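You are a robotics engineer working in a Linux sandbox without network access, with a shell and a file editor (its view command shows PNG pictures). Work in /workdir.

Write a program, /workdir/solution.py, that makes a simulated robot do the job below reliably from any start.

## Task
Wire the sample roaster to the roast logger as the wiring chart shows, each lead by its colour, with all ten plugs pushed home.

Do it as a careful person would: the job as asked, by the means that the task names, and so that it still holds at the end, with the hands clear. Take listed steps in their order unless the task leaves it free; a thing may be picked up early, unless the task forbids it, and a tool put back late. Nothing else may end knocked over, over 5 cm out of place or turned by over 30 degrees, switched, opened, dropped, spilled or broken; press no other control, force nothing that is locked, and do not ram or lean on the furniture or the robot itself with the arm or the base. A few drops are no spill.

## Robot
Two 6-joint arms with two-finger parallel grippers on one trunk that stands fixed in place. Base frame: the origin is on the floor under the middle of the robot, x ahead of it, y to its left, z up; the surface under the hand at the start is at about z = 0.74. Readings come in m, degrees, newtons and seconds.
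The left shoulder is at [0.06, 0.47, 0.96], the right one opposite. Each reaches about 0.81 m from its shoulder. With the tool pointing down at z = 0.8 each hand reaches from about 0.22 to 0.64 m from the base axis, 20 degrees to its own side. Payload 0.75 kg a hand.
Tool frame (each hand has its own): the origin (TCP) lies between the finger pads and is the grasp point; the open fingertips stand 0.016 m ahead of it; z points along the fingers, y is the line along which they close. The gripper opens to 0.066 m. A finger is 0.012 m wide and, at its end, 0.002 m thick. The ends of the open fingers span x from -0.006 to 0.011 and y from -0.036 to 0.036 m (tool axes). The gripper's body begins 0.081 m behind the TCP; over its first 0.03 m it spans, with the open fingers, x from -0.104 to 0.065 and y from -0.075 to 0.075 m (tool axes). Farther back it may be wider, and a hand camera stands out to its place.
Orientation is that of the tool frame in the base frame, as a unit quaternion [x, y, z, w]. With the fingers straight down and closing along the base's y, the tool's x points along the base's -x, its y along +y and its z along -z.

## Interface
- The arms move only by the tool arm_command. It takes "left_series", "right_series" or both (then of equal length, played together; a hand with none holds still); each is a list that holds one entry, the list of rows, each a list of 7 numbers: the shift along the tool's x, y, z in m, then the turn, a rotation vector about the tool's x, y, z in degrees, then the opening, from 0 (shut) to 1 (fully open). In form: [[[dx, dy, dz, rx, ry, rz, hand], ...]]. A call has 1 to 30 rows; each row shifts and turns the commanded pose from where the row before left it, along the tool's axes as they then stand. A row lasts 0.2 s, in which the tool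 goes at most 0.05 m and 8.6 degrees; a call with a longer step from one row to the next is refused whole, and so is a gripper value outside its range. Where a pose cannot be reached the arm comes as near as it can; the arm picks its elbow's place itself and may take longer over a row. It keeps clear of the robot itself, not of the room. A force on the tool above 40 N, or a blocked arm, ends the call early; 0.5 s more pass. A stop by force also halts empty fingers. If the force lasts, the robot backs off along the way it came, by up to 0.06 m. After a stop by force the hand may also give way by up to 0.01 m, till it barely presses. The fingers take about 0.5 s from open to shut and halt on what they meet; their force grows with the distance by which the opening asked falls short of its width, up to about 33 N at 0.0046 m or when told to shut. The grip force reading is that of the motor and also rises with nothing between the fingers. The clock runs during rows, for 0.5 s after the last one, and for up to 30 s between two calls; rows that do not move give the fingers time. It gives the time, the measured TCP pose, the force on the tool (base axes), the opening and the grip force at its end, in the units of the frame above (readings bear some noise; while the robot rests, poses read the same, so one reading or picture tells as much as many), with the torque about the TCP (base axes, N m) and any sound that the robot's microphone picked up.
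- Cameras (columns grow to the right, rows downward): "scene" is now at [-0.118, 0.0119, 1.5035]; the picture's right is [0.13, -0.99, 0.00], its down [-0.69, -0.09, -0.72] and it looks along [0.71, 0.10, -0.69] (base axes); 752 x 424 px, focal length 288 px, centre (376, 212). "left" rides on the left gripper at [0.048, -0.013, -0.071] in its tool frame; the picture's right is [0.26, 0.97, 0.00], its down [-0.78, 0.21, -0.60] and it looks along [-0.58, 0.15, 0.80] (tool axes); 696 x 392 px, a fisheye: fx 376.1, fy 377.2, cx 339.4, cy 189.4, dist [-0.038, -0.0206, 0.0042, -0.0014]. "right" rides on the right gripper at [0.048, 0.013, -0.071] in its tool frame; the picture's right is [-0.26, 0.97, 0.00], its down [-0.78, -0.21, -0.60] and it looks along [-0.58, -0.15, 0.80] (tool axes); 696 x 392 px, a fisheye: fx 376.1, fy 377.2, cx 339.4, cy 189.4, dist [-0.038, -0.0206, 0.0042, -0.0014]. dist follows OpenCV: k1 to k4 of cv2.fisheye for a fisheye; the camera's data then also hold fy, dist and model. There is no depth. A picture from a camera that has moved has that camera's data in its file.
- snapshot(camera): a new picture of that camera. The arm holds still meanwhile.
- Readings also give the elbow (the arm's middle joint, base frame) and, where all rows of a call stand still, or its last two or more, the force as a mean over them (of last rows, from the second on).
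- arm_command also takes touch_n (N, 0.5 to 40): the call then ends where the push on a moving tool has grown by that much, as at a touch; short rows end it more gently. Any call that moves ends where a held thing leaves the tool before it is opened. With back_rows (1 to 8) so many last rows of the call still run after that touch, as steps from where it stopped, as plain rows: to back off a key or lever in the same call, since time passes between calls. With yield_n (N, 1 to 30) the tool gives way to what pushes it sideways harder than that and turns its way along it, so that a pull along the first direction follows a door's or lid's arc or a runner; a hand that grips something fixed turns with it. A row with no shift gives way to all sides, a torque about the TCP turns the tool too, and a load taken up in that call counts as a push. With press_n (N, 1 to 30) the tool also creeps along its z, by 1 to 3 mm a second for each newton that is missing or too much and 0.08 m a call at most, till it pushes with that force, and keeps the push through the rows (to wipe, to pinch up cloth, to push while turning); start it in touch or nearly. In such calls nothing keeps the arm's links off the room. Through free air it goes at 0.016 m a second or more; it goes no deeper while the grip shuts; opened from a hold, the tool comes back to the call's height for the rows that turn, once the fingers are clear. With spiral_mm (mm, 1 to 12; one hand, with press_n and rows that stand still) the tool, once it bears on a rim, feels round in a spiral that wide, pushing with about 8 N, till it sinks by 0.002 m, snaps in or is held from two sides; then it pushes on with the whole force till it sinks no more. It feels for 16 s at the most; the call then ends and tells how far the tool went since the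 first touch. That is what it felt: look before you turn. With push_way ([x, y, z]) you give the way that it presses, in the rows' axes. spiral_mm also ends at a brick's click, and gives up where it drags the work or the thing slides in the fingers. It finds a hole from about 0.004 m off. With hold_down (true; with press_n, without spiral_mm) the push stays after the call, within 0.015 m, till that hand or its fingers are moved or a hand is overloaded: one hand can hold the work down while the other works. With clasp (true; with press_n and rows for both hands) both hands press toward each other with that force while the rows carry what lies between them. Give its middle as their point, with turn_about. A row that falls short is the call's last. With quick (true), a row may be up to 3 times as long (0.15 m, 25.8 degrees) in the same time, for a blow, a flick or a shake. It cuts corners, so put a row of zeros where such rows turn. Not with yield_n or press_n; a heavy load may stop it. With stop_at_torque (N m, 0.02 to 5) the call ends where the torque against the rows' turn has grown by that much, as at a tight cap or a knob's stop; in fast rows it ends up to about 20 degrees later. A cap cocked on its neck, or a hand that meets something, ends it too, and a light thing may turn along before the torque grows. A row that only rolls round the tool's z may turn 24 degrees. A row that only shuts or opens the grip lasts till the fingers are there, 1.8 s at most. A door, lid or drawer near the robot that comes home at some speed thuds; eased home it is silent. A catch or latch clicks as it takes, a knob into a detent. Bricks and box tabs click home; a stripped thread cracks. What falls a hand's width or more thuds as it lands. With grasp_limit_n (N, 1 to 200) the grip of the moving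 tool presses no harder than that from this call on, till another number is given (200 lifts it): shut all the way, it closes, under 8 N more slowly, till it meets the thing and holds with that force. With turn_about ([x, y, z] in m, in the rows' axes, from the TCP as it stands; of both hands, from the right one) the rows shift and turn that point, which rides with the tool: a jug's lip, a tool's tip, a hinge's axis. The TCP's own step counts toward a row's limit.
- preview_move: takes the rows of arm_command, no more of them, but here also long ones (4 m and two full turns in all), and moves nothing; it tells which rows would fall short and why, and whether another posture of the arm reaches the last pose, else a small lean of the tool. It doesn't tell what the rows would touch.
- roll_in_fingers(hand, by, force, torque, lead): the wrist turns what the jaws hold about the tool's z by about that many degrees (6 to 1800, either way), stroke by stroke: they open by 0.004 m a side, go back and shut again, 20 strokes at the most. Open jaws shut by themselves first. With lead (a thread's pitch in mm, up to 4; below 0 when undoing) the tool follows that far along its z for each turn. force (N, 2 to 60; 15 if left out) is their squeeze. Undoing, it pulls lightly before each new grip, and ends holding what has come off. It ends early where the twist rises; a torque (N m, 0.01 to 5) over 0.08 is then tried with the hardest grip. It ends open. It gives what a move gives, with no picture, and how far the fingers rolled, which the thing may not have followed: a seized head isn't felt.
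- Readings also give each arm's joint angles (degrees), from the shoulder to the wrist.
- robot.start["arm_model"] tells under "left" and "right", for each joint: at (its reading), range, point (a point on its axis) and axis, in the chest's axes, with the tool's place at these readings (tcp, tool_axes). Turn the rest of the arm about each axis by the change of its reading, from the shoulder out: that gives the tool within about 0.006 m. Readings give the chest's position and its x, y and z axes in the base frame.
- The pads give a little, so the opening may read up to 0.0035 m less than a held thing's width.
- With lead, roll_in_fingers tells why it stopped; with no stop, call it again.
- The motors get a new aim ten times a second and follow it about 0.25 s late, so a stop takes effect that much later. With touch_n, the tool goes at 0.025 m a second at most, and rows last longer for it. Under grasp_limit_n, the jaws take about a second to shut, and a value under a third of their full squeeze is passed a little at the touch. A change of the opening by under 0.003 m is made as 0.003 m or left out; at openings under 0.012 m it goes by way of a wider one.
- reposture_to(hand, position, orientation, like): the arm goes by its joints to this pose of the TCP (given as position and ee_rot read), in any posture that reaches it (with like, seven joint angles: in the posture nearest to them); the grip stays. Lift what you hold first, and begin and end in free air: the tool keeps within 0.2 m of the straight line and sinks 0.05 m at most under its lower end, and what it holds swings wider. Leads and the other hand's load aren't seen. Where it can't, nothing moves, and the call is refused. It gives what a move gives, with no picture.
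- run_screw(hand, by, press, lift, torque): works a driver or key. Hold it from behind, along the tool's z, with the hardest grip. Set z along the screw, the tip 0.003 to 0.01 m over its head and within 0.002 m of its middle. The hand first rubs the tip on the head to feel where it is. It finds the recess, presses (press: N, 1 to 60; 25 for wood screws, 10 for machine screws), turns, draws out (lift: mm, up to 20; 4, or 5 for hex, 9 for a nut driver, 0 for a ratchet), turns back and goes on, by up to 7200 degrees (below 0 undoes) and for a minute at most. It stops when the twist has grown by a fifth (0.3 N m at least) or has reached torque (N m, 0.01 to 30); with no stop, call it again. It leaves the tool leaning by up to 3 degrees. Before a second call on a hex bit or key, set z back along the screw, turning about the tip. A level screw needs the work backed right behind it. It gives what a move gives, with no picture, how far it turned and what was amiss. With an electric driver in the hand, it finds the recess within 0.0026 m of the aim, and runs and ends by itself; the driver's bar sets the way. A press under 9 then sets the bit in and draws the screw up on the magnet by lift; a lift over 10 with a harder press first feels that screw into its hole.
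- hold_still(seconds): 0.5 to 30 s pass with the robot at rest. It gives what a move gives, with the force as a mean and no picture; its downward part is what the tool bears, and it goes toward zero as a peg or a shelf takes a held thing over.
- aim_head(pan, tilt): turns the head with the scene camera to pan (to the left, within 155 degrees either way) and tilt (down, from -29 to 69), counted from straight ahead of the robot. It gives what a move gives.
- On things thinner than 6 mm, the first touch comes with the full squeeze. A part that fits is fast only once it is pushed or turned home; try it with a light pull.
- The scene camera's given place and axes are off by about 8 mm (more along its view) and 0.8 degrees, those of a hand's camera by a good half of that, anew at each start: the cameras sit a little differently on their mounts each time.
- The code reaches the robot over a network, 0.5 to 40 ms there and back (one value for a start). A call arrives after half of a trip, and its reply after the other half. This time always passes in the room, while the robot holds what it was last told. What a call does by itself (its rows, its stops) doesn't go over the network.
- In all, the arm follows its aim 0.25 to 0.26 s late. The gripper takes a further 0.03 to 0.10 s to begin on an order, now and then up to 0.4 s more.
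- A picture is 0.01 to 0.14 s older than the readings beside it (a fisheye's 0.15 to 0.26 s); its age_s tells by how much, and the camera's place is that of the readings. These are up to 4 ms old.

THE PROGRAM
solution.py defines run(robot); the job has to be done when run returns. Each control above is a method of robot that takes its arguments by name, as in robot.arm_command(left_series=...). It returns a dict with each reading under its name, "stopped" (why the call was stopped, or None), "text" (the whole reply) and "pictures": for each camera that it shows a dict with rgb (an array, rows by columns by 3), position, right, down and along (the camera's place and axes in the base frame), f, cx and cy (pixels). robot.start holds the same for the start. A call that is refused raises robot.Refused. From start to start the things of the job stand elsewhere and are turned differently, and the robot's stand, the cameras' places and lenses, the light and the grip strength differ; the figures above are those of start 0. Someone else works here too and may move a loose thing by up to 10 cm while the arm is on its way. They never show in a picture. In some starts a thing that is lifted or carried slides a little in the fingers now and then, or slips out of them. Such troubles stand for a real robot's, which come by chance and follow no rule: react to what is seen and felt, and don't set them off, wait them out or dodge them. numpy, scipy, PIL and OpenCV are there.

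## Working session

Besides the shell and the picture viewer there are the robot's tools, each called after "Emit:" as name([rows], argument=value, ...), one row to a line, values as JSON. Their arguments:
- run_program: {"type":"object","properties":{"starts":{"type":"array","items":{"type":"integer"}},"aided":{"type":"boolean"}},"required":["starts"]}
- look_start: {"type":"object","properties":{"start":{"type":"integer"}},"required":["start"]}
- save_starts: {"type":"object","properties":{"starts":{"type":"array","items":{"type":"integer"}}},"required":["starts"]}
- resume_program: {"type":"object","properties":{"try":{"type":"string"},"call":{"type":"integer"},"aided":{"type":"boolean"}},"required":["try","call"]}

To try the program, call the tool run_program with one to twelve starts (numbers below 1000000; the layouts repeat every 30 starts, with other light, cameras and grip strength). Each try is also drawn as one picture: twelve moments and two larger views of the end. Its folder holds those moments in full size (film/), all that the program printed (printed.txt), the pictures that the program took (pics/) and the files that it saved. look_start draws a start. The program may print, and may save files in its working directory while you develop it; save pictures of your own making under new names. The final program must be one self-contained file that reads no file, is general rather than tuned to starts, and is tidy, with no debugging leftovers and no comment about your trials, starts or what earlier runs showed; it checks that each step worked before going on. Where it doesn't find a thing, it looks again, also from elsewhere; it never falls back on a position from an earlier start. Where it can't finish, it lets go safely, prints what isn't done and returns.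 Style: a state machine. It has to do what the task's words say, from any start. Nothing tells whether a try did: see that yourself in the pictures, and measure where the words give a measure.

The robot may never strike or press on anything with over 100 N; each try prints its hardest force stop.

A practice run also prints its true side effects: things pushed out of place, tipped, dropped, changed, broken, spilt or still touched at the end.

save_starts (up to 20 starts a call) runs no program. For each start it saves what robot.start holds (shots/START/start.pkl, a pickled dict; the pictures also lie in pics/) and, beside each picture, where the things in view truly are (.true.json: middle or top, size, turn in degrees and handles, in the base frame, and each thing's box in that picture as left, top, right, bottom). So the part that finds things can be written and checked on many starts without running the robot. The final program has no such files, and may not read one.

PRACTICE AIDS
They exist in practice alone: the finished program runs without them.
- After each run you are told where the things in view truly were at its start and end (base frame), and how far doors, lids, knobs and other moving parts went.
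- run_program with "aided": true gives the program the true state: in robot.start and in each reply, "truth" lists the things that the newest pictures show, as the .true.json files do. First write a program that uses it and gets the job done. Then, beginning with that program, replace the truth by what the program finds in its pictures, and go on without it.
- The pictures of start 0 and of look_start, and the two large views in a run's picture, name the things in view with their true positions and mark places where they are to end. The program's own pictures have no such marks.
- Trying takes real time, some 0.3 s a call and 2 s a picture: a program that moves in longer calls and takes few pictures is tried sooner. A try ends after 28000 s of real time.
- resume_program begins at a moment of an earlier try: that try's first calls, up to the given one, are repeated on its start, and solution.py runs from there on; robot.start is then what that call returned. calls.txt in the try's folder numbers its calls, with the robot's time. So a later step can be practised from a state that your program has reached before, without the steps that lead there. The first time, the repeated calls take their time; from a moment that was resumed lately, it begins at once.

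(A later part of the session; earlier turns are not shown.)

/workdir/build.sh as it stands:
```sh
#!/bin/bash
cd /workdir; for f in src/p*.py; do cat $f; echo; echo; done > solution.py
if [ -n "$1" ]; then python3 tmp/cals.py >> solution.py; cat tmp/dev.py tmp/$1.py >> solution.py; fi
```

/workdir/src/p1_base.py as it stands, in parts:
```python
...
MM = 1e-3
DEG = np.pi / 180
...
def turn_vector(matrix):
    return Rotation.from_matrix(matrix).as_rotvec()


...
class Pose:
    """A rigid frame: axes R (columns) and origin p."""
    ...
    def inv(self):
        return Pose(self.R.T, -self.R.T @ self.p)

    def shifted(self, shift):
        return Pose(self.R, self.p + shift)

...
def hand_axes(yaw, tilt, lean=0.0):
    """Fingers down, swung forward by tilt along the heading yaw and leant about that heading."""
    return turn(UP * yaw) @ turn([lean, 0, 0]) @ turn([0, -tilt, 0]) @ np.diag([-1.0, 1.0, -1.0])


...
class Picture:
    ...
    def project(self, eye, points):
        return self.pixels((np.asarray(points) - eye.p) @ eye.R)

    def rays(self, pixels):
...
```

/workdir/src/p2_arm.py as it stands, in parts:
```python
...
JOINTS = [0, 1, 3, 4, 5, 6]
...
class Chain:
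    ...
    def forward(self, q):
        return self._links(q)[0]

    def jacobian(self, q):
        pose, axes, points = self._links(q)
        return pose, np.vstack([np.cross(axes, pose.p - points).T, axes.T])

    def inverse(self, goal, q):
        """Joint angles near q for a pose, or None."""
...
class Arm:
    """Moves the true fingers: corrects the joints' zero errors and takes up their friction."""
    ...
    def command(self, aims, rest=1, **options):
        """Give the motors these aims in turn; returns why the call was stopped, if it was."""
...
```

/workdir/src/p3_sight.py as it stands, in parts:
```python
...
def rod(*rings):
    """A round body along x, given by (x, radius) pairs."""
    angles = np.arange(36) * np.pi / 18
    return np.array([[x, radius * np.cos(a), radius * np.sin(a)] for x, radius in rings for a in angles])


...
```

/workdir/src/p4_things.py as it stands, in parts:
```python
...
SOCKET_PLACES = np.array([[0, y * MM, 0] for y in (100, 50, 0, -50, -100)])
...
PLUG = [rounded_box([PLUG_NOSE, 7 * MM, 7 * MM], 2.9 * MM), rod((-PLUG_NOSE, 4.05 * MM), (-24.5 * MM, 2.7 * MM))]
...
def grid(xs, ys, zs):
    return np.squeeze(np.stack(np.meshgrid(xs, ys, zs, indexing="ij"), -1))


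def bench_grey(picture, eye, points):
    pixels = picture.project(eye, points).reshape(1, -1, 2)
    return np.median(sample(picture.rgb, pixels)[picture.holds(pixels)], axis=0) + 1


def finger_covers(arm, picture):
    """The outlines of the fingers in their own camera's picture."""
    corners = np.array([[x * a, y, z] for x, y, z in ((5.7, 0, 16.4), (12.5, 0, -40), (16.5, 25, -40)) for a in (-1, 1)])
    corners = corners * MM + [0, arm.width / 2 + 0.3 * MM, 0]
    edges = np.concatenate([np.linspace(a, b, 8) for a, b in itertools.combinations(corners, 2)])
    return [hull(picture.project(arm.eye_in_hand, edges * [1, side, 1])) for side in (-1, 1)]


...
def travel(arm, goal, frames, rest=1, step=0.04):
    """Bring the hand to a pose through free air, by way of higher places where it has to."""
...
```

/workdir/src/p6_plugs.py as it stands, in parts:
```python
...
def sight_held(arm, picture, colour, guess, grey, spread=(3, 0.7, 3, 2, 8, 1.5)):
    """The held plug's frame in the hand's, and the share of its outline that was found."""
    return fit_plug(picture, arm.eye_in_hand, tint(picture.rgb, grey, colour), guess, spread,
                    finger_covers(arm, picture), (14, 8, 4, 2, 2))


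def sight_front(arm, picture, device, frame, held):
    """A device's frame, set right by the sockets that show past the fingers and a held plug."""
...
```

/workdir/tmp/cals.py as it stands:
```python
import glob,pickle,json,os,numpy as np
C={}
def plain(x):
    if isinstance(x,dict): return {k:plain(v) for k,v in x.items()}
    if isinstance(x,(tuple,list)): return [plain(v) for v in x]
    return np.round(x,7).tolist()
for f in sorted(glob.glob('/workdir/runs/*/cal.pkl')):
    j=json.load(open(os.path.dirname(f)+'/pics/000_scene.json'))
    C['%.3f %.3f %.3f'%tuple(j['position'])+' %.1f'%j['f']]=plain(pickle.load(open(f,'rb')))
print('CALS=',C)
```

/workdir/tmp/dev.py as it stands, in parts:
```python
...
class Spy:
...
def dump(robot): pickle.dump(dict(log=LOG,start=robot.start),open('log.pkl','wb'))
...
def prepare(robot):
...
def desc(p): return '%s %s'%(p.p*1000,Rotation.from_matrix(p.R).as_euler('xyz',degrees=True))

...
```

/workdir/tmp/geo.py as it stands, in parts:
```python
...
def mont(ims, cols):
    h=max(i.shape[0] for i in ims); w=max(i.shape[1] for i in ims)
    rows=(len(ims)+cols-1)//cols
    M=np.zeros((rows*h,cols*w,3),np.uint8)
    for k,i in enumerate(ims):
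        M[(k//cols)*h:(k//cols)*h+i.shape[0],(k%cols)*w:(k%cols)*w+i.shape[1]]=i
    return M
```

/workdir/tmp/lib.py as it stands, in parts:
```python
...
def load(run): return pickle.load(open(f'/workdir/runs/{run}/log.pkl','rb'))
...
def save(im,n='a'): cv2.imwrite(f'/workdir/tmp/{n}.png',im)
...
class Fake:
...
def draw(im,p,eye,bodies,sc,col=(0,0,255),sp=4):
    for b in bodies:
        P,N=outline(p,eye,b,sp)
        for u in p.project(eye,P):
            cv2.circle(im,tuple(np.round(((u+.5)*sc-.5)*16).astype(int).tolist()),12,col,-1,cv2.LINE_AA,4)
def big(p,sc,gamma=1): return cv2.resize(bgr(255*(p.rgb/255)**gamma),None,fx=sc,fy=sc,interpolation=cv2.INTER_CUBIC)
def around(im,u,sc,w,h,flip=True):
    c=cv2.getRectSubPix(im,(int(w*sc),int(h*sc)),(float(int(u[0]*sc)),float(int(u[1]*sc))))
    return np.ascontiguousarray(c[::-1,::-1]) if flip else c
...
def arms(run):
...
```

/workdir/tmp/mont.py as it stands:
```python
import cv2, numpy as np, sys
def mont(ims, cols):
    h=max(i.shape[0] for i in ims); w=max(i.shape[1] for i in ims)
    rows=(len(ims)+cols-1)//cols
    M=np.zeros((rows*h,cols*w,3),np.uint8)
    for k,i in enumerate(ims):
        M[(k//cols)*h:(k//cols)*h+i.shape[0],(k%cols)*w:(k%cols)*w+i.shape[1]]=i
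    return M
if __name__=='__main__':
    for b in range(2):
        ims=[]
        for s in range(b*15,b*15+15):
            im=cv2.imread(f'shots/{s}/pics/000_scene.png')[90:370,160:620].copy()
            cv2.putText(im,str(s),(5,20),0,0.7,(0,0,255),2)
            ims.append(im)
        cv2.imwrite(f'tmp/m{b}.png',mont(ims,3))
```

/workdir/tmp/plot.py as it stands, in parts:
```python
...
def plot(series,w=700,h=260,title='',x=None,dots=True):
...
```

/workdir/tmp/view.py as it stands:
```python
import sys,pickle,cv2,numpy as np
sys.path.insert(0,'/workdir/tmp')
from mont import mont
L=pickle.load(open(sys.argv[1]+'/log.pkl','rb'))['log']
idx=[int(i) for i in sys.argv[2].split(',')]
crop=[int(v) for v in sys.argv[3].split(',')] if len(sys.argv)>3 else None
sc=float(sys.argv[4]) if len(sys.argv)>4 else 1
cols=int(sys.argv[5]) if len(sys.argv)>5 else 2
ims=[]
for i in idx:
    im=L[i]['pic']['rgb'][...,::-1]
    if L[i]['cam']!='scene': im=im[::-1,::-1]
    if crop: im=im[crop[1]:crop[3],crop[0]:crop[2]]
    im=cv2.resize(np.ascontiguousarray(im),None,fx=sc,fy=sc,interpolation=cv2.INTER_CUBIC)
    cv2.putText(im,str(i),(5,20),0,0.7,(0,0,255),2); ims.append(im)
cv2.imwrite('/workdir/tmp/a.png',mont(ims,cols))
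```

Emit:
run_program(starts=[27], aided=true)

```text
start 27: the program ran to its end; ended at 48 s after 44 calls; force stops 0; side effects: yellow lead b is still touched; picture: runs/019_start27/film.png
truly, at the start (base frame, m): yellow lead middle [0.357, -0.041, 0.743]; yellow plug middle [0.302, 0.257, 0.747], turned 11.0 degrees; yellow plug middle [0.412, -0.339, 0.747], turned 10.0 degrees; green lead middle [0.448, 0.097, 0.744]; green plug middle [0.454, 0.4, 0.747], turned 1.0 degrees; green plug middle [0.424, -0.205, 0.747], turned -7.0 degrees; white lead middle [0.285, -0.021, 0.743]; white plug middle [0.235, 0.278, 0.747], turned 10.0 degrees; white plug middle [0.336, -0.32, 0.747], turned 10.0 degrees; blue lead middle [0.307, 0.038, 0.744]; blue plug middle [0.334, 0.337, 0.747], turned -5.0 degrees; blue plug middle [0.279, -0.261, 0.747], turned -3.0 degrees; red lead middle [0.451, -0.068, 0.743]; red plug middle [0.458, 0.232, 0.75], turned -8.0 degrees; red plug middle [0.459, -0.368, 0.747], turned -1.0 degrees
truly, at the end (base frame, m): yellow lead middle [0.363, 0.048, 0.753]; yellow plug middle [0.294, 0.29, 0.747], turned 41.0 degrees; yellow plug middle [0.516, -0.066, 0.789], turned 89.0 degrees; green lead middle [0.448, 0.097, 0.744]; green plug middle [0.454, 0.4, 0.747], turned 1.0 degrees; green plug middle [0.424, -0.205, 0.747], turned -7.0 degrees; white lead middle [0.285, -0.021, 0.743]; white plug middle [0.235, 0.278, 0.747], turned 10.0 degrees; white plug middle [0.336, -0.32, 0.747], turned 10.0 degrees; blue lead middle [0.307, 0.038, 0.743]; blue plug middle [0.334, 0.337, 0.747], turned -5.0 degrees; blue plug middle [0.279, -0.261, 0.747], turned -3.0 degrees; red lead middle [0.451, -0.068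, 0.743]; red plug middle [0.458, 0.232, 0.75], turned -8.0 degrees; red plug middle [0.459, -0.368, 0.747], turned -1.0 degrees
2 -0.21  1.36] 
0.006 n 25 [-5.9  -1.72 -2.8 ] [14.82  0.18 -0.15] F [-7.9 -6.8  3.5] aim-q [-0.08  0.36 -0.23 -0.82 -0.47  0.81] 
0.004 n 26 [-4.5  -0.01 -1.88] [15.04  0.14 -0.12] F [-8.1 -6.5  2.5] aim-q [-0.05  0.19 -0.23 -0.78  0.16  0.55] 
0.002 n 27 [-1.07 -2.17 -0.47] [14.76  0.14 -0.23] F [-7.9 -7.1  2.1] aim-q [-0.02  0.14 -0.17 -0.94 -0.16  0.75] 
0 n 28 [ 0.76 -0.48 -2.01] [14.89  0.   -0.22] F [-8.4 -7.9  2.9] aim-q [-0.01  0.26 -0.01 -0.37 -0.49  0.05] 
-0.002 n 29 [ 0.92  1.64 -1.46] [15.06  0.28  0.2 ] F [-0.5  0.3 -5. ] aim-q [-0.27 -1.31 -0.01 -1.18 -0.57  0.79] 
-0.004 n 30 [ 1.29  1.76 -0.17] [14.96  0.06  0.14] F [-1.9 -1.7 -5.4] aim-q [-0.6  -1.23 -0.43 -0.97 -0.05  0.43] 
[{'name': 'yellow plug', 'centre': [0.294, 0.29, 0.747], 'size': [0.014, 0.014, 0.052], 'yaw': 41.0, 'tilt': 90, 'foot_top_z': [0.74, 0.754]}, {'name': 'yellow plug', 'centre': [0.512, -0.065, 0.785], 'size': [0.014, 0.014, 0.052], 'yaw': 90.0, 'tilt': 89, 'foot_top_z': [0.776, 0.794]}]
push n 33 [ 3.15 -0.28  0.85] [15.08  0.13 -0.67] F [ 0.9  1.3 -7.3] aim-q [-0.79 -1.31 -0.45 -0.95 -0.57 -0.33] 
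push n 34 [ 3.22 -0.14  1.03] [15.19  0.13 -0.64] F [-3.5 -0.5 -8.3] aim-q [-1.11 -1.39 -0.7  -1.25 -0.58 -0.23] 
push n 35 [ 3.42 -0.23  1.17] [14.64  0.05 -0.1 ] F [-10.2  -6.5  -8.9] aim-q [-1.44 -1.54 -0.75 -1.65 -1.03  0.75] 
push n 36 [ 3.81 -0.23  1.27] [14.87  0.07 -0.4 ] F [-9.1 -2.2 -9.3] aim-q [-1.77 -1.67 -0.92 -1.74 -1.11  0.32] 
push n 37 [ 4.84 -0.22  1.95] [14.86 -0.04 -0.42] F [-10.8  -3.9  -8.3] aim-q [-2.07 -1.82 -0.97 -1.84 -1.31  0.33] 
push n 38 [ 5.95 -0.3   2.6 ] [14.83 -0.27 -0.33] F [-12.4  -5.8  -7.1] aim-q [-2.36 -1.94 -1.12 -1.7  -1.36  0.23] 
push n 39 [ 6.12 -0.2   2.81] [14.98 -0.28 -0.41] F [-14.7  -6.3  -8.8] aim-q [-2.68 -2.03 -1.36 -1.88 -1.37  0.1 ] 
push n 40 [ 6.5  -0.41  2.99] [15.12 -0.26 -0.49] F [-14.5  -5.3  -9.3] aim-q [-2.96 -2.12 -1.6  -2.17 -1.4   0.12] 
push n 41 [ 7.72 -0.55  3.74] [15.12 -0.48 -0.51] F [-13.1  -2.4  -9.3] aim-q [-3.25 -2.26 -1.71 -1.99 -1.51 -0.12] 
push n 42 [ 8.05 -0.67  4.14] [15.12 -0.48 -0.52] F [-22.6 -11.8  -9.7] aim-q [-3.57 -2.34 -1.87 -2.26 -1.69  0.01] 
[{'name': 'yellow plug', 'centre': [0.294, 0.29, 0.747], 'size': [0.014, 0.014, 0.052], 'yaw': 41.0, 'tilt': 90, 'foot_top_z': [0.74, 0.754]}, {'name': 'yellow plug', 'centre': [0.516, -0.066, 0.789], 'size': [0.014, 0.014, 0.052], 'yaw': 89.0, 'tilt': 81, 'foot_top_z': [0.776, 0.801]}]
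   seen  [ 0.37 -1.5  12.63] [ 178.69  -39.53 -178.93] 1.0
```

```bash
cd /workdir && head -28 runs/019_start27/printed.txt; python3 tmp/view.py runs/019_start27 2,3,4,6,7,8 150,100,550,392 1.25 3
```

```text
   sight yellow 1.0 (array([ 418.15, -350.21,  746.82]), array([-0.52,  1.65,  0.01]), np.float64(-81.0))
   sight yellow 1.0 (array([ 417.43, -351.36,  745.88]), array([-1.19,  2.76,  0.03]), np.float64(-81.2))
    at 0.016 [  2.02  -0.93 -15.14]
    at 0.007 [ 0.75  0.48 -5.52]
    at 0.002 [-0.07  0.07 -1.4 ]
    at 0 [ 0.9  -0.43  1.36]
   width 0.0129 held [ 0.35  0.58 10.03] [ 178.64  -34.79 -179.59]
   seen  [ 0.62 -0.58  9.73] [ 178.26  -36.56 -178.92] 0.8333333333333334
   seen  [-0.25 -1.1  11.08] [ 177.95  -32.14 -178.86] 0.8780487804878049
   front [ 550.14 -134.36  782.02] 0.0
0.028 n 19 [-27.82  -0.79  -2.92] [14.58 -3.81 -1.28] F [-5.8 -6.5  3.9] aim-q [-0.19  0.2  -0.01 -0.61 -0.46  0.4 ] 
[ 48.  40.  92. -51.  22. 102.]
   seen  [-0.43 -1.23 11.71] [ 178.17  -31.51 -179.02] 0.8636363636363636
   front [ 549.81 -135.1   782.1 ] 0.4861111111111111
0.02 n 21 [-18.07  -0.88  -0.43] [14.8  -0.54 -0.24] F [-6.4 -7.4  1.9] aim-q [-0.07  0.13  0.06 -0.47 -0.38  0.44] 
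[ 45.  40.  89. -32.  22.  82.]
   seen  [-0.51 -1.28 11.96] [ 178.55  -31.25 -179.18] 0.9555555555555556
   front [ 549.55 -135.4   782.46] 0.36046511627906974
0.012 n 23 [-11.21  -1.92  -4.7 ] [14.88  0.34 -0.07] F [-8.3 -7.3  2.5] aim-q [ 0.05  0.22  0.14 -1.39 -0.32  1.33] 
[ 44.  41.  87. -27.  23.  76.]
0.009 n 24 [-9.28 -1.3  -1.72] [14.7   0.27 -0.06] F [-1.  -1.5 -5.7] aim-q [ 0.11 -1.1  -0.12 -1.32 -0.21  1.36] 
0.006 n 25 [-5.9  -1.72 -2.8 ] [14.82  0.18 -0.15] F [-7.9 -6.8  3.5] aim-q [-0.08  0.36 -0.23 -0.82 -0.47  0.81] 
0.004 n 26 [-4.5  -0.01 -1.88] [15.04  0.14 -0.12] F [-8.1 -6.5  2.5] aim-q [-0.05  0.19 -0.23 -0.78  0.16  0.55] 
0.002 n 27 [-1.07 -2.17 -0.47] [14.76  0.14 -0.23] F [-7.9 -7.1  2.1] aim-q [-0.02  0.14 -0.17 -0.94 -0.16  0.75] 
0 n 28 [ 0.76 -0.48 -2.01] [14.89  0.   -0.22] F [-8.4 -7.9  2.9] aim-q [-0.01  0.26 -0.01 -0.37 -0.49  0.05] 
-0.002 n 29 [ 0.92  1.64 -1.46] [15.06  0.28  0.2 ] F [-0.5  0.3 -5. ] aim-q [-0.27 -1.31 -0.01 -1.18 -0.57  0.79] 
-0.004 n 30 [ 1.29  1.76 -0.17] [14.96  0.06  0.14] F [-1.9 -1.7 -5.4] aim-q [-0.6  -1.23 -0.43 -0.97 -0.05  0.43] 
[{'name': 'yellow plug', 'centre': [0.294, 0.29, 0.747], 'size': [0.014, 0.014, 0.052], 'yaw': 41.0, 'tilt': 90, 'foot_top_z': [0.74, 0.754]}, {'name': 'yellow plug', 'centre': [0.512, -0.065, 0.785], 'size': [0.014, 0.014, 0.052], 'yaw': 90.0, 'tilt': 89, 'foot_top_z': [0.776, 0.794]}]
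```

View /workdir/tmp/a.png

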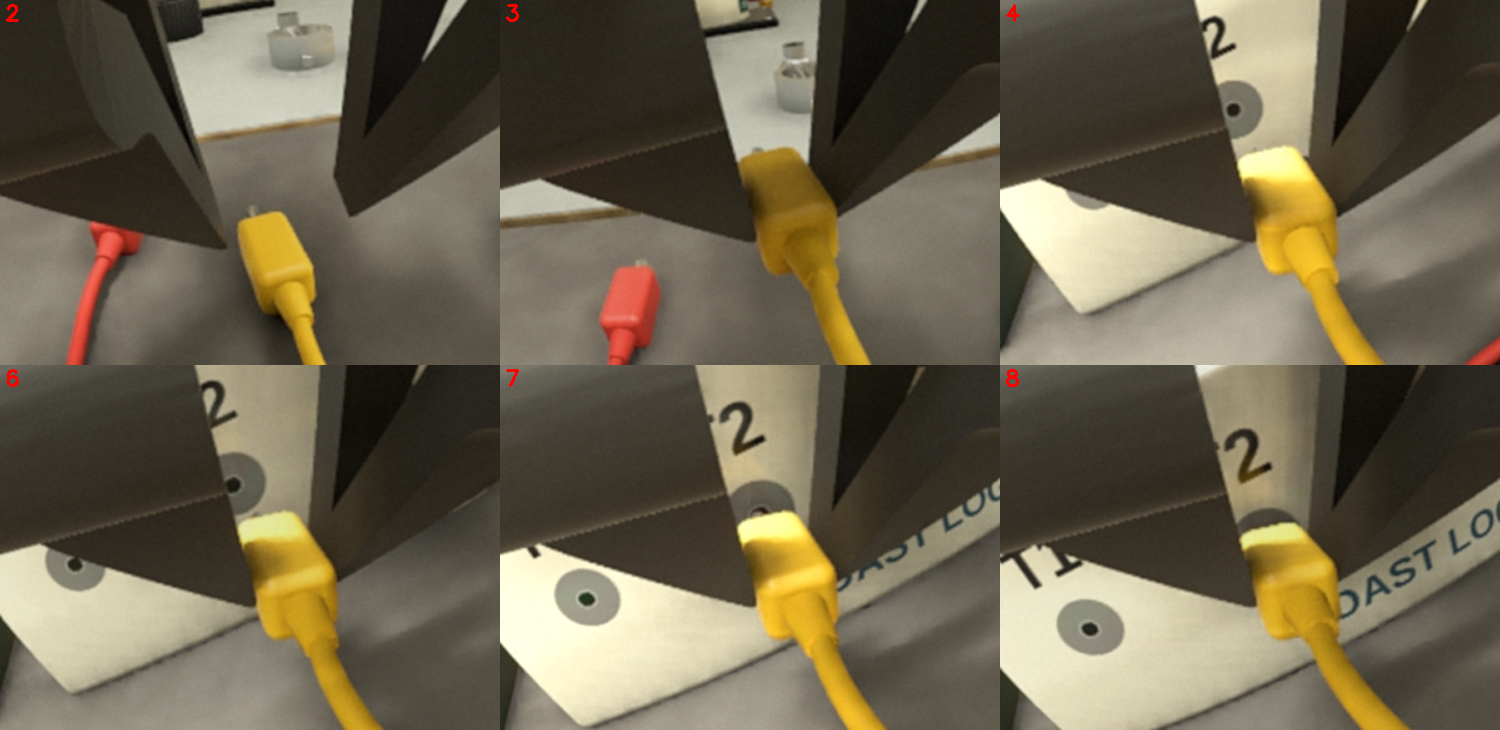

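```bash
cd /workdir && cat > tmp/e11.py <<'E'
def run(robot):
    robot=Spy(robot)
    A,dev,eye=prepare(robot); a=A['logger']; F=dev['logger']; a.opening=0.02
    G=F@Pose(hand_axes(0,32*DEG),[-0.09,0.08,0.03]); travel(a,G,dev,rest=3); print(a.q/DEG)
    R=[]
    def rec(tag): R.append(dict(tag=tag,aim=a.aim.copy(),q=a.q.copy(),raw=a.reply['right_joint angles'],F=a.force,T=np.array(a.reply['right_wrist_torque']),t=a.reply['time']))
    rec('0')
    for j in range(6):
        s=[0.08,0.25,0.15,0.1,0.1,0.1][j]*DEG
        for d in [1]*8+[-1]*16+[1]*8:
            a.command([a.aim+np.eye(6)[j]*d*s],rest=2); rec(j)
    for d in [1]*25+[-1]*25+[1]*25:
        g=a.chain.forward(a.aim).shifted([d*1.5*MM,0,0]); a.command([a.chain.inverse(g,a.aim)],rest=2); rec('x')
    pickle.dump((R,robot.start),open('id.pkl','wb'))
E
./build.sh e11
```

```text
(no output)
```

Emit:
run_program(starts=[27], aided=true)

```text
start 27: the program ran to its end; ended at 307 s after 271 calls; force stops 0; side effects: none; picture: runs/020_start27/film.png
truly, at the start (base frame, m): yellow lead middle [0.357, -0.041, 0.743]; yellow plug middle [0.302, 0.257, 0.747], turned 11.0 degrees; yellow plug middle [0.412, -0.339, 0.747], turned 10.0 degrees; green lead middle [0.448, 0.097, 0.744]; green plug middle [0.454, 0.4, 0.747], turned 1.0 degrees; green plug middle [0.424, -0.205, 0.747], turned -7.0 degrees; white lead middle [0.285, -0.021, 0.743]; white plug middle [0.235, 0.278, 0.747], turned 10.0 degrees; white plug middle [0.336, -0.32, 0.747], turned 10.0 degrees; blue lead middle [0.307, 0.038, 0.744]; blue plug middle [0.334, 0.337, 0.747], turned -5.0 degrees; blue plug middle [0.279, -0.261, 0.747], turned -3.0 degrees; red lead middle [0.451, -0.068, 0.743]; red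 plug middle [0.458, 0.232, 0.75], turned -8.0 degrees; red plug middle [0.459, -0.368, 0.747], turned -1.0 degrees
truly, at the end (base frame, m): yellow lead middle [0.357, -0.041, 0.743]; yellow plug middle [0.302, 0.257, 0.747], turned 11.0 degrees; yellow plug middle [0.412, -0.339, 0.747], turned 10.0 degrees; green lead middle [0.448, 0.097, 0.744]; green plug middle [0.454, 0.4, 0.747], turned 1.0 degrees; green plug middle [0.424, -0.205, 0.747], turned -7.0 degrees; white lead middle [0.285, -0.021, 0.743]; white plug middle [0.235, 0.278, 0.747], turned 10.0 degrees; white plug middle [0.336, -0.32, 0.747], turned 10.0 degrees; blue lead middle [0.307, 0.038, 0.744]; blue plug middle [0.334, 0.337, 0.747], turned -5.0 degrees; blue plug middle [0.279, -0.261, 0.747], turned -3.0 degrees; red lead middle [0.451, -0.068, 0.743]; red plug middle [0.458, 0.232, 0.75], turned -8.0 degrees; red plug middle [0.459, -0.368, 0.747], turned -1.0 degrees
[ 54.77  44.5   74.68 -30.98  49.17  77.02]
```

```bash
cd /workdir && cat tmp/plot.py | head -30
```

```text
import cv2,numpy as np
COL=[(200,0,0),(0,140,0),(0,0,220),(160,0,160),(0,140,200),(120,120,0),(0,0,0)]
def plot(series,w=700,h=260,title='',x=None,dots=True):
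    im=np.full((h,w,3),255,np.uint8)
    S=[(np.arange(len(s)) if x is None else np.asarray(x),np.asarray(s,float)) if not isinstance(s,tuple) else (np.asarray(s[0],float),np.asarray(s[1],float)) for s in series]
    x0=min(np.nanmin(s[0]) for s in S);x1=max(np.nanmax(s[0]) for s in S);y0=min(np.nanmin(s[1]) for s in S);y1=max(np.nanmax(s[1]) for s in S)
    x1+=1e-9;y1+=1e-9
    f=lambda a,b:(int(45+(a-x0)/(x1-x0)*(w-55)),int(h-20-(b-y0)/(y1-y0)*(h-40)))
    for lo,hi,ax in((x0,x1,0),(y0,y1,1)):
        st=10**np.floor(np.log10((hi-lo)/3)); st*=(5 if (hi-lo)/st>20 else 2 if (hi-lo)/st>9 else 1)
        for v in np.arange(np.ceil(lo/st),hi/st)*st:
            if ax: cv2.line(im,f(x0,v),f(x1,v),(225,225,225)); cv2.putText(im,f'{v:.3g}',(2,f(x0,v)[1]+4),0,0.38,(0,0,0))
            else: cv2.line(im,f(v,y0),f(v,y1),(225,225,225)); cv2.putText(im,f'{v:.4g}',(f(v,y0)[0]-8,h-5),0,0.38,(0,0,0))
    for k,(a,b) in enumerate(S):
        P=[f(i,j) for i,j in zip(a,b) if np.isfinite(j)]
        if dots!='only':
            for p,q in zip(P,P[1:]): cv2.line(im,p,q,COL[k%7],1,cv2.LINE_AA)
        if dots:
            for p in P: cv2.circle(im,p,2,COL[k%7],-1)
    cv2.putText(im,title,(50,14),0,0.5,(0,0,0))
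    return im
```

```bash
cd /workdir/tmp && cat > an29.py <<'E'
from lib import *
R,start=pickle.load(open(f'/workdir/runs/{sys.argv[1]}/id.pkl','rb')); a=Arm(Fake({'start':start}),'right')
aim=np.array([r['aim'] for r in R])/DEG; q=np.array([r['q'] for r in R])/DEG
K=np.array([2.3,2.3,2.3,.8,.8,.8])
tau=np.array([-a.chain.jacobian(r['q'])[1].T@np.r_[r['F'],r['T']] for r in R])/K
ims=[]
for j in range(6):
    n=193
    ims.append(plot([(aim-q[0])[:n,j],(q-q[0])[:n,j]],760,165,f'j{j} aim,q',dots=False)); ims.append(plot([(aim-q)[:,j],tau[:,j]],760,165,f'j{j} aim-q, tau/K',dots=False))
save(mont(ims,2))
E
python3 an29.py 020_start27
```

```text
(no output)
```

View /workdir/tmp/a.png

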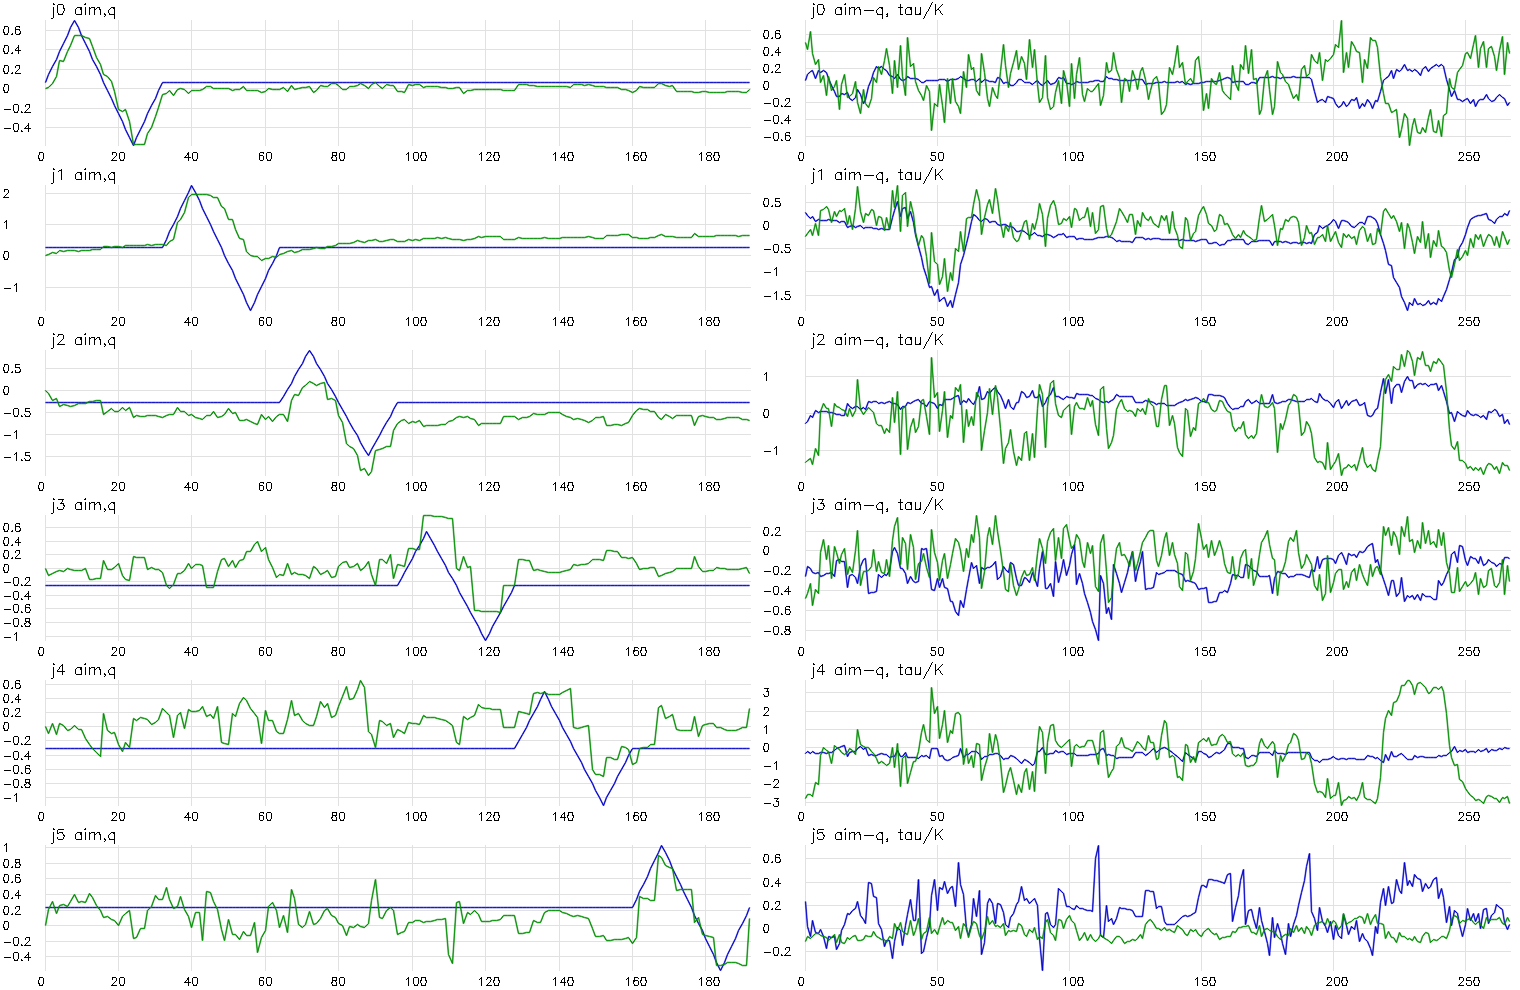

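```bash
cd /workdir/tmp && cat > an30.py <<'E'
from lib import *
R,start=pickle.load(open(f'/workdir/runs/{sys.argv[1]}/id.pkl','rb')); a=Arm(Fake({'start':start}),'right')
A=[a.chain.forward(r['aim']) for r in R]; Q=[a.chain.forward(r['q']) for r in R]
e=np.array([q.p-x.p for x,q in zip(A,Q)])*1000; r=np.array([turn_vector(q.R@x.R.T) for x,q in zip(A,Q)])/DEG
q=np.array([r['q']-r['aim'] for r in R])/DEG
ims=[plot(list(e[:193].T),760,330,'pos err x y z',dots=False),plot(list(e[193:].T),760,330,'pos err, x ramp'),plot(list(r[:193].T),760,330,'rot err',dots=False),plot(list(r[193:].T),760,330,'rot err'),plot(list(q[193:,:3].T),760,330,'q-aim 0..2'),plot(list(q[193:,3:].T),760,330,'q-aim 3..5')]
save(mont(ims,2))
E
python3 an30.py 020_start27
```

```text
(no output)
```

View /workdir/tmp/a.png

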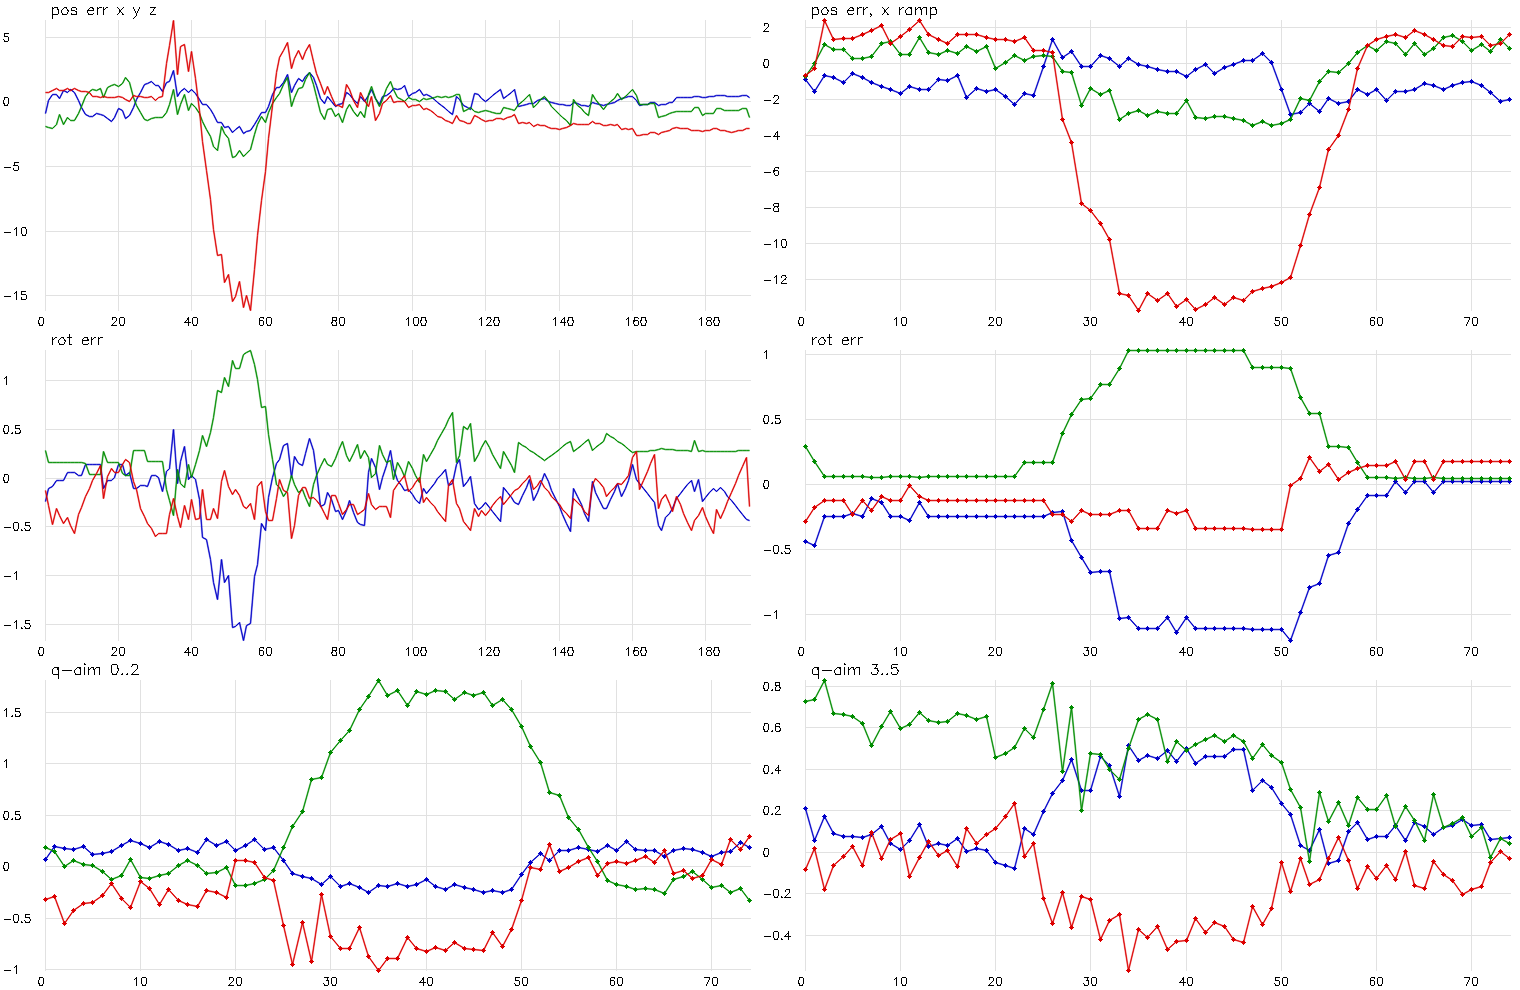

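```bash
cd /workdir/tmp && cat > an31.py <<'E'
from lib import *
R,start=pickle.load(open(f'/workdir/runs/020_start27/id.pkl','rb')); a=Arm(Fake({'start':start}),'right')
raw=np.array([r['raw'] for r in R])[:,JOINTS]; q=np.array([r['q'] for r in R])/DEG; aim=np.array([r['aim'] for r in R])/DEG
print('raw-q std',(raw-q).std(0),(raw-q).mean(0))
for i in list(range(129,146))+list(range(161,178)): print(i,aim[i]-aim[0],raw[i]-raw[0], (a.chain.forward(R[i]['q']).p-a.chain.forward(R[i]['aim']).p)*1000)
E
python3 an31.py
```

```text
raw-q std [0.03 0.04 0.08 0.07 0.09 0.09] [ 0.02 -0.   -0.01 -0.01  0.02  0.02]
129 [0.  0.  0.  0.  0.1 0. ] [ 0.   0.6 -0.6  0.3  0.2 -0.2] [-0.39 -0.21 -1.65]
130 [0.  0.  0.  0.  0.2 0. ] [ 0.   0.6 -0.6  0.3  0.2 -0.2] [-0.3   0.03 -1.61]
131 [0.  0.  0.  0.  0.3 0. ] [ 0.   0.6 -0.6  0.3  0.2 -0.2] [-0.21  0.36 -1.67]
132 [0.  0.  0.  0.  0.4 0. ] [ 0.   0.6 -0.6  0.3  0.2 -0.2] [-0.12  0.59 -1.63]
133 [0.  0.  0.  0.  0.5 0. ] [ 0.   0.6 -0.6  0.2  0.6 -0.2] [-0.13 -0.47 -1.89]
134 [0.  0.  0.  0.  0.6 0. ] [ 0.   0.6 -0.6  0.2  0.6 -0.2] [ 0.06 -0.14 -1.75]
135 [0.  0.  0.  0.  0.7 0. ] [ 0.   0.6 -0.6  0.2  0.6 -0.2] [ 0.15  0.2  -1.81]
136 [0.  0.  0.  0.  0.8 0. ] [ 0.   0.6 -0.6  0.2  0.6 -0.1] [ 0.24  0.43 -1.87]
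137 [0.  0.  0.  0.  0.7 0. ] [ 0.   0.6 -0.5  0.2  0.6 -0.1] [ 0.05 -0.   -2.01]
138 [0.  0.  0.  0.  0.6 0. ] [ 0.   0.6 -0.5  0.2  0.6 -0.1] [-0.04 -0.34 -2.05]
139 [0.  0.  0.  0.  0.5 0. ] [ 0.   0.6 -0.5  0.2  0.6 -0.1] [-0.13 -0.67 -2.09]
140 [0.  0.  0.  0.  0.4 0. ] [ 0.   0.6 -0.6  0.2  0.6 -0.1] [-0.22 -1.   -2.13]
141 [0.  0.  0.  0.  0.3 0. ] [ 0.   0.6 -0.6  0.2  0.6 -0.1] [-0.21 -1.24 -2.07]
142 [0.  0.  0.  0.  0.2 0. ] [ 0.   0.6 -0.6  0.2  0.6 -0.1] [-0.3  -1.47 -2.01]
143 [0.  0.  0.  0.  0.1 0. ] [ 0.   0.6 -0.6  0.2  0.6 -0.1] [-0.29 -1.81 -1.85]
144 [0. 0. 0. 0. 0. 0.] [ 0.   0.6 -0.7  0.3  0.  -0.1] [-0.08  0.16 -1.7 ]
145 [ 0.   0.   0.   0.  -0.1  0. ] [ 0.   0.6 -0.6  0.3  0.1 -0.1] [-0.17 -0.27 -1.74]
161 [0.  0.  0.  0.  0.  0.1] [ 0.   0.6 -0.4  0.2 -0.4 -0.1] [ 0.12  0.46 -2.6 ]
162 [0.  0.  0.  0.  0.  0.2] [ 0.   0.6 -0.4  0.2 -0.2  0.2] [-0.28 -0.24 -2.6 ]
163 [0.  0.  0.  0.  0.  0.3] [ 0.   0.6 -0.5  0.1 -0.2  0.2] [-0.18 -0.24 -2.5 ]
164 [0.  0.  0.  0.  0.  0.4] [ 0.   0.6 -0.5  0.1 -0.2  0.2] [-0.18 -0.24 -2.5 ]
165 [0.  0.  0.  0.  0.  0.5] [ 0.   0.6 -0.5  0.1 -0.2  0.2] [-0.08 -0.14 -2.4 ]
166 [0.  0.  0.  0.  0.  0.6] [ 0.   0.6 -0.5  0.1 -0.2  0.2] [-0.08 -0.14 -2.4 ]
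167 [0.  0.  0.  0.  0.  0.7] [ 0.   0.6 -0.5  0.1  0.2  0.6] [-0.28 -1.24 -2.5 ]
168 [0.  0.  0.  0.  0.  0.8] [ 0.   0.6 -0.5  0.1  0.2  0.6] [-0.18 -1.14 -2.4 ]
169 [0.  0.  0.  0.  0.  0.7] [ 0.   0.6 -0.6  0.1  0.2  0.6] [-0.18 -1.04 -2.3 ]
170 [0.  0.  0.  0.  0.  0.6] [ 0.   0.6 -0.6  0.1  0.2  0.6] [-0.08 -0.94 -2.2 ]
171 [0.  0.  0.  0.  0.  0.5] [ 0.   0.6 -0.6  0.1  0.2  0.6] [-0.08 -0.84 -2.1 ]
172 [0.  0.  0.  0.  0.  0.4] [ 0.   0.6 -0.6  0.1  0.1  0.4] [ 0.32 -0.74 -2.  ]
173 [0.  0.  0.  0.  0.  0.3] [ 0.   0.6 -0.6  0.1  0.1  0.4] [ 0.32 -0.74 -2.1 ]
174 [0.  0.  0.  0.  0.  0.2] [ 0.   0.6 -0.6  0.1  0.1  0.4] [ 0.32 -0.74 -2.1 ]
175 [0.  0.  0.  0.  0.  0.1] [ 0.   0.6 -0.6  0.1  0.1  0.4] [ 0.32 -0.74 -2.1 ]
176 [0. 0. 0. 0. 0. 0.] [ 0.   0.6 -0.6  0.1  0.1  0.4] [ 0.32 -0.74 -2.2 ]
177 [ 0.   0.   0.   0.   0.  -0.1] [ 0.   0.6 -0.6  0.1 -0.1  0.1] [ 0.42 -0.44 -2.2 ]
```

```bash
cd /workdir/tmp && cat > an32.py <<'E'
from lib import *
D,at,frames,_=arms('019_start27'); c='yellow'; ims=[]
arm,pic=at(3); grey=bench_grey(pic,Pose(),pic.rays(grid(np.arange(100,600,10),np.arange(10,70,10),0)[...,:2])); print(grey)
held0=Pose(hand_axes(0,32*DEG).T,[0.35e-3,0,10e-3])
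for i in (3,5,6):
    arm,pic=at(i)
    held,share=sight_held(arm,pic,c,held0,grey); print(desc(held),share)
    F,share=sight_front(arm,pic,'logger',frames['logger'],held); print(F.p*1000,share)
    sc=4; im=big(pic,sc,.7); draw(im,pic,held.inv()@arm.eye_in_hand,PLUG+[rod((14e-3,1.5e-3),(28e-3,1.5e-3))],sc)
    if i>3: draw(im,pic,F.inv()@arm.eye(),[rod((0,r))+p for p in SOCKET_PLACES for r in (9e-3,2e-3)],sc,(0,255,0))
    for cv in finger_covers(arm,pic): cv2.polylines(im,[((cv+.5)*sc).astype(np.int32)],1,(255,0,0))
    u=pic.project(arm.eye_in_hand,held([0.008,0,0.005]))
    ims.append(around(im,u,sc,125,190))
save(mont(ims,3))
E
python3 an32.py
```

```text
[119. 106.  90.]
[ 0.03 -1.04 11.29] [ 179.32  -34.3  -179.18] 0.9574468085106383
[ 550.13 -134.37  782.06] 0.0
[-0.2  -0.99 11.04] [ 179.41  -32.   -179.55] 0.9090909090909091
[ 549.81 -135.1   782.1 ] 0.4861111111111111
[-0.15 -0.98 11.  ] [ 179.52  -32.19 -179.58] 0.9772727272727273
[ 550.38 -134.98  782.07] 0.3194444444444444
```

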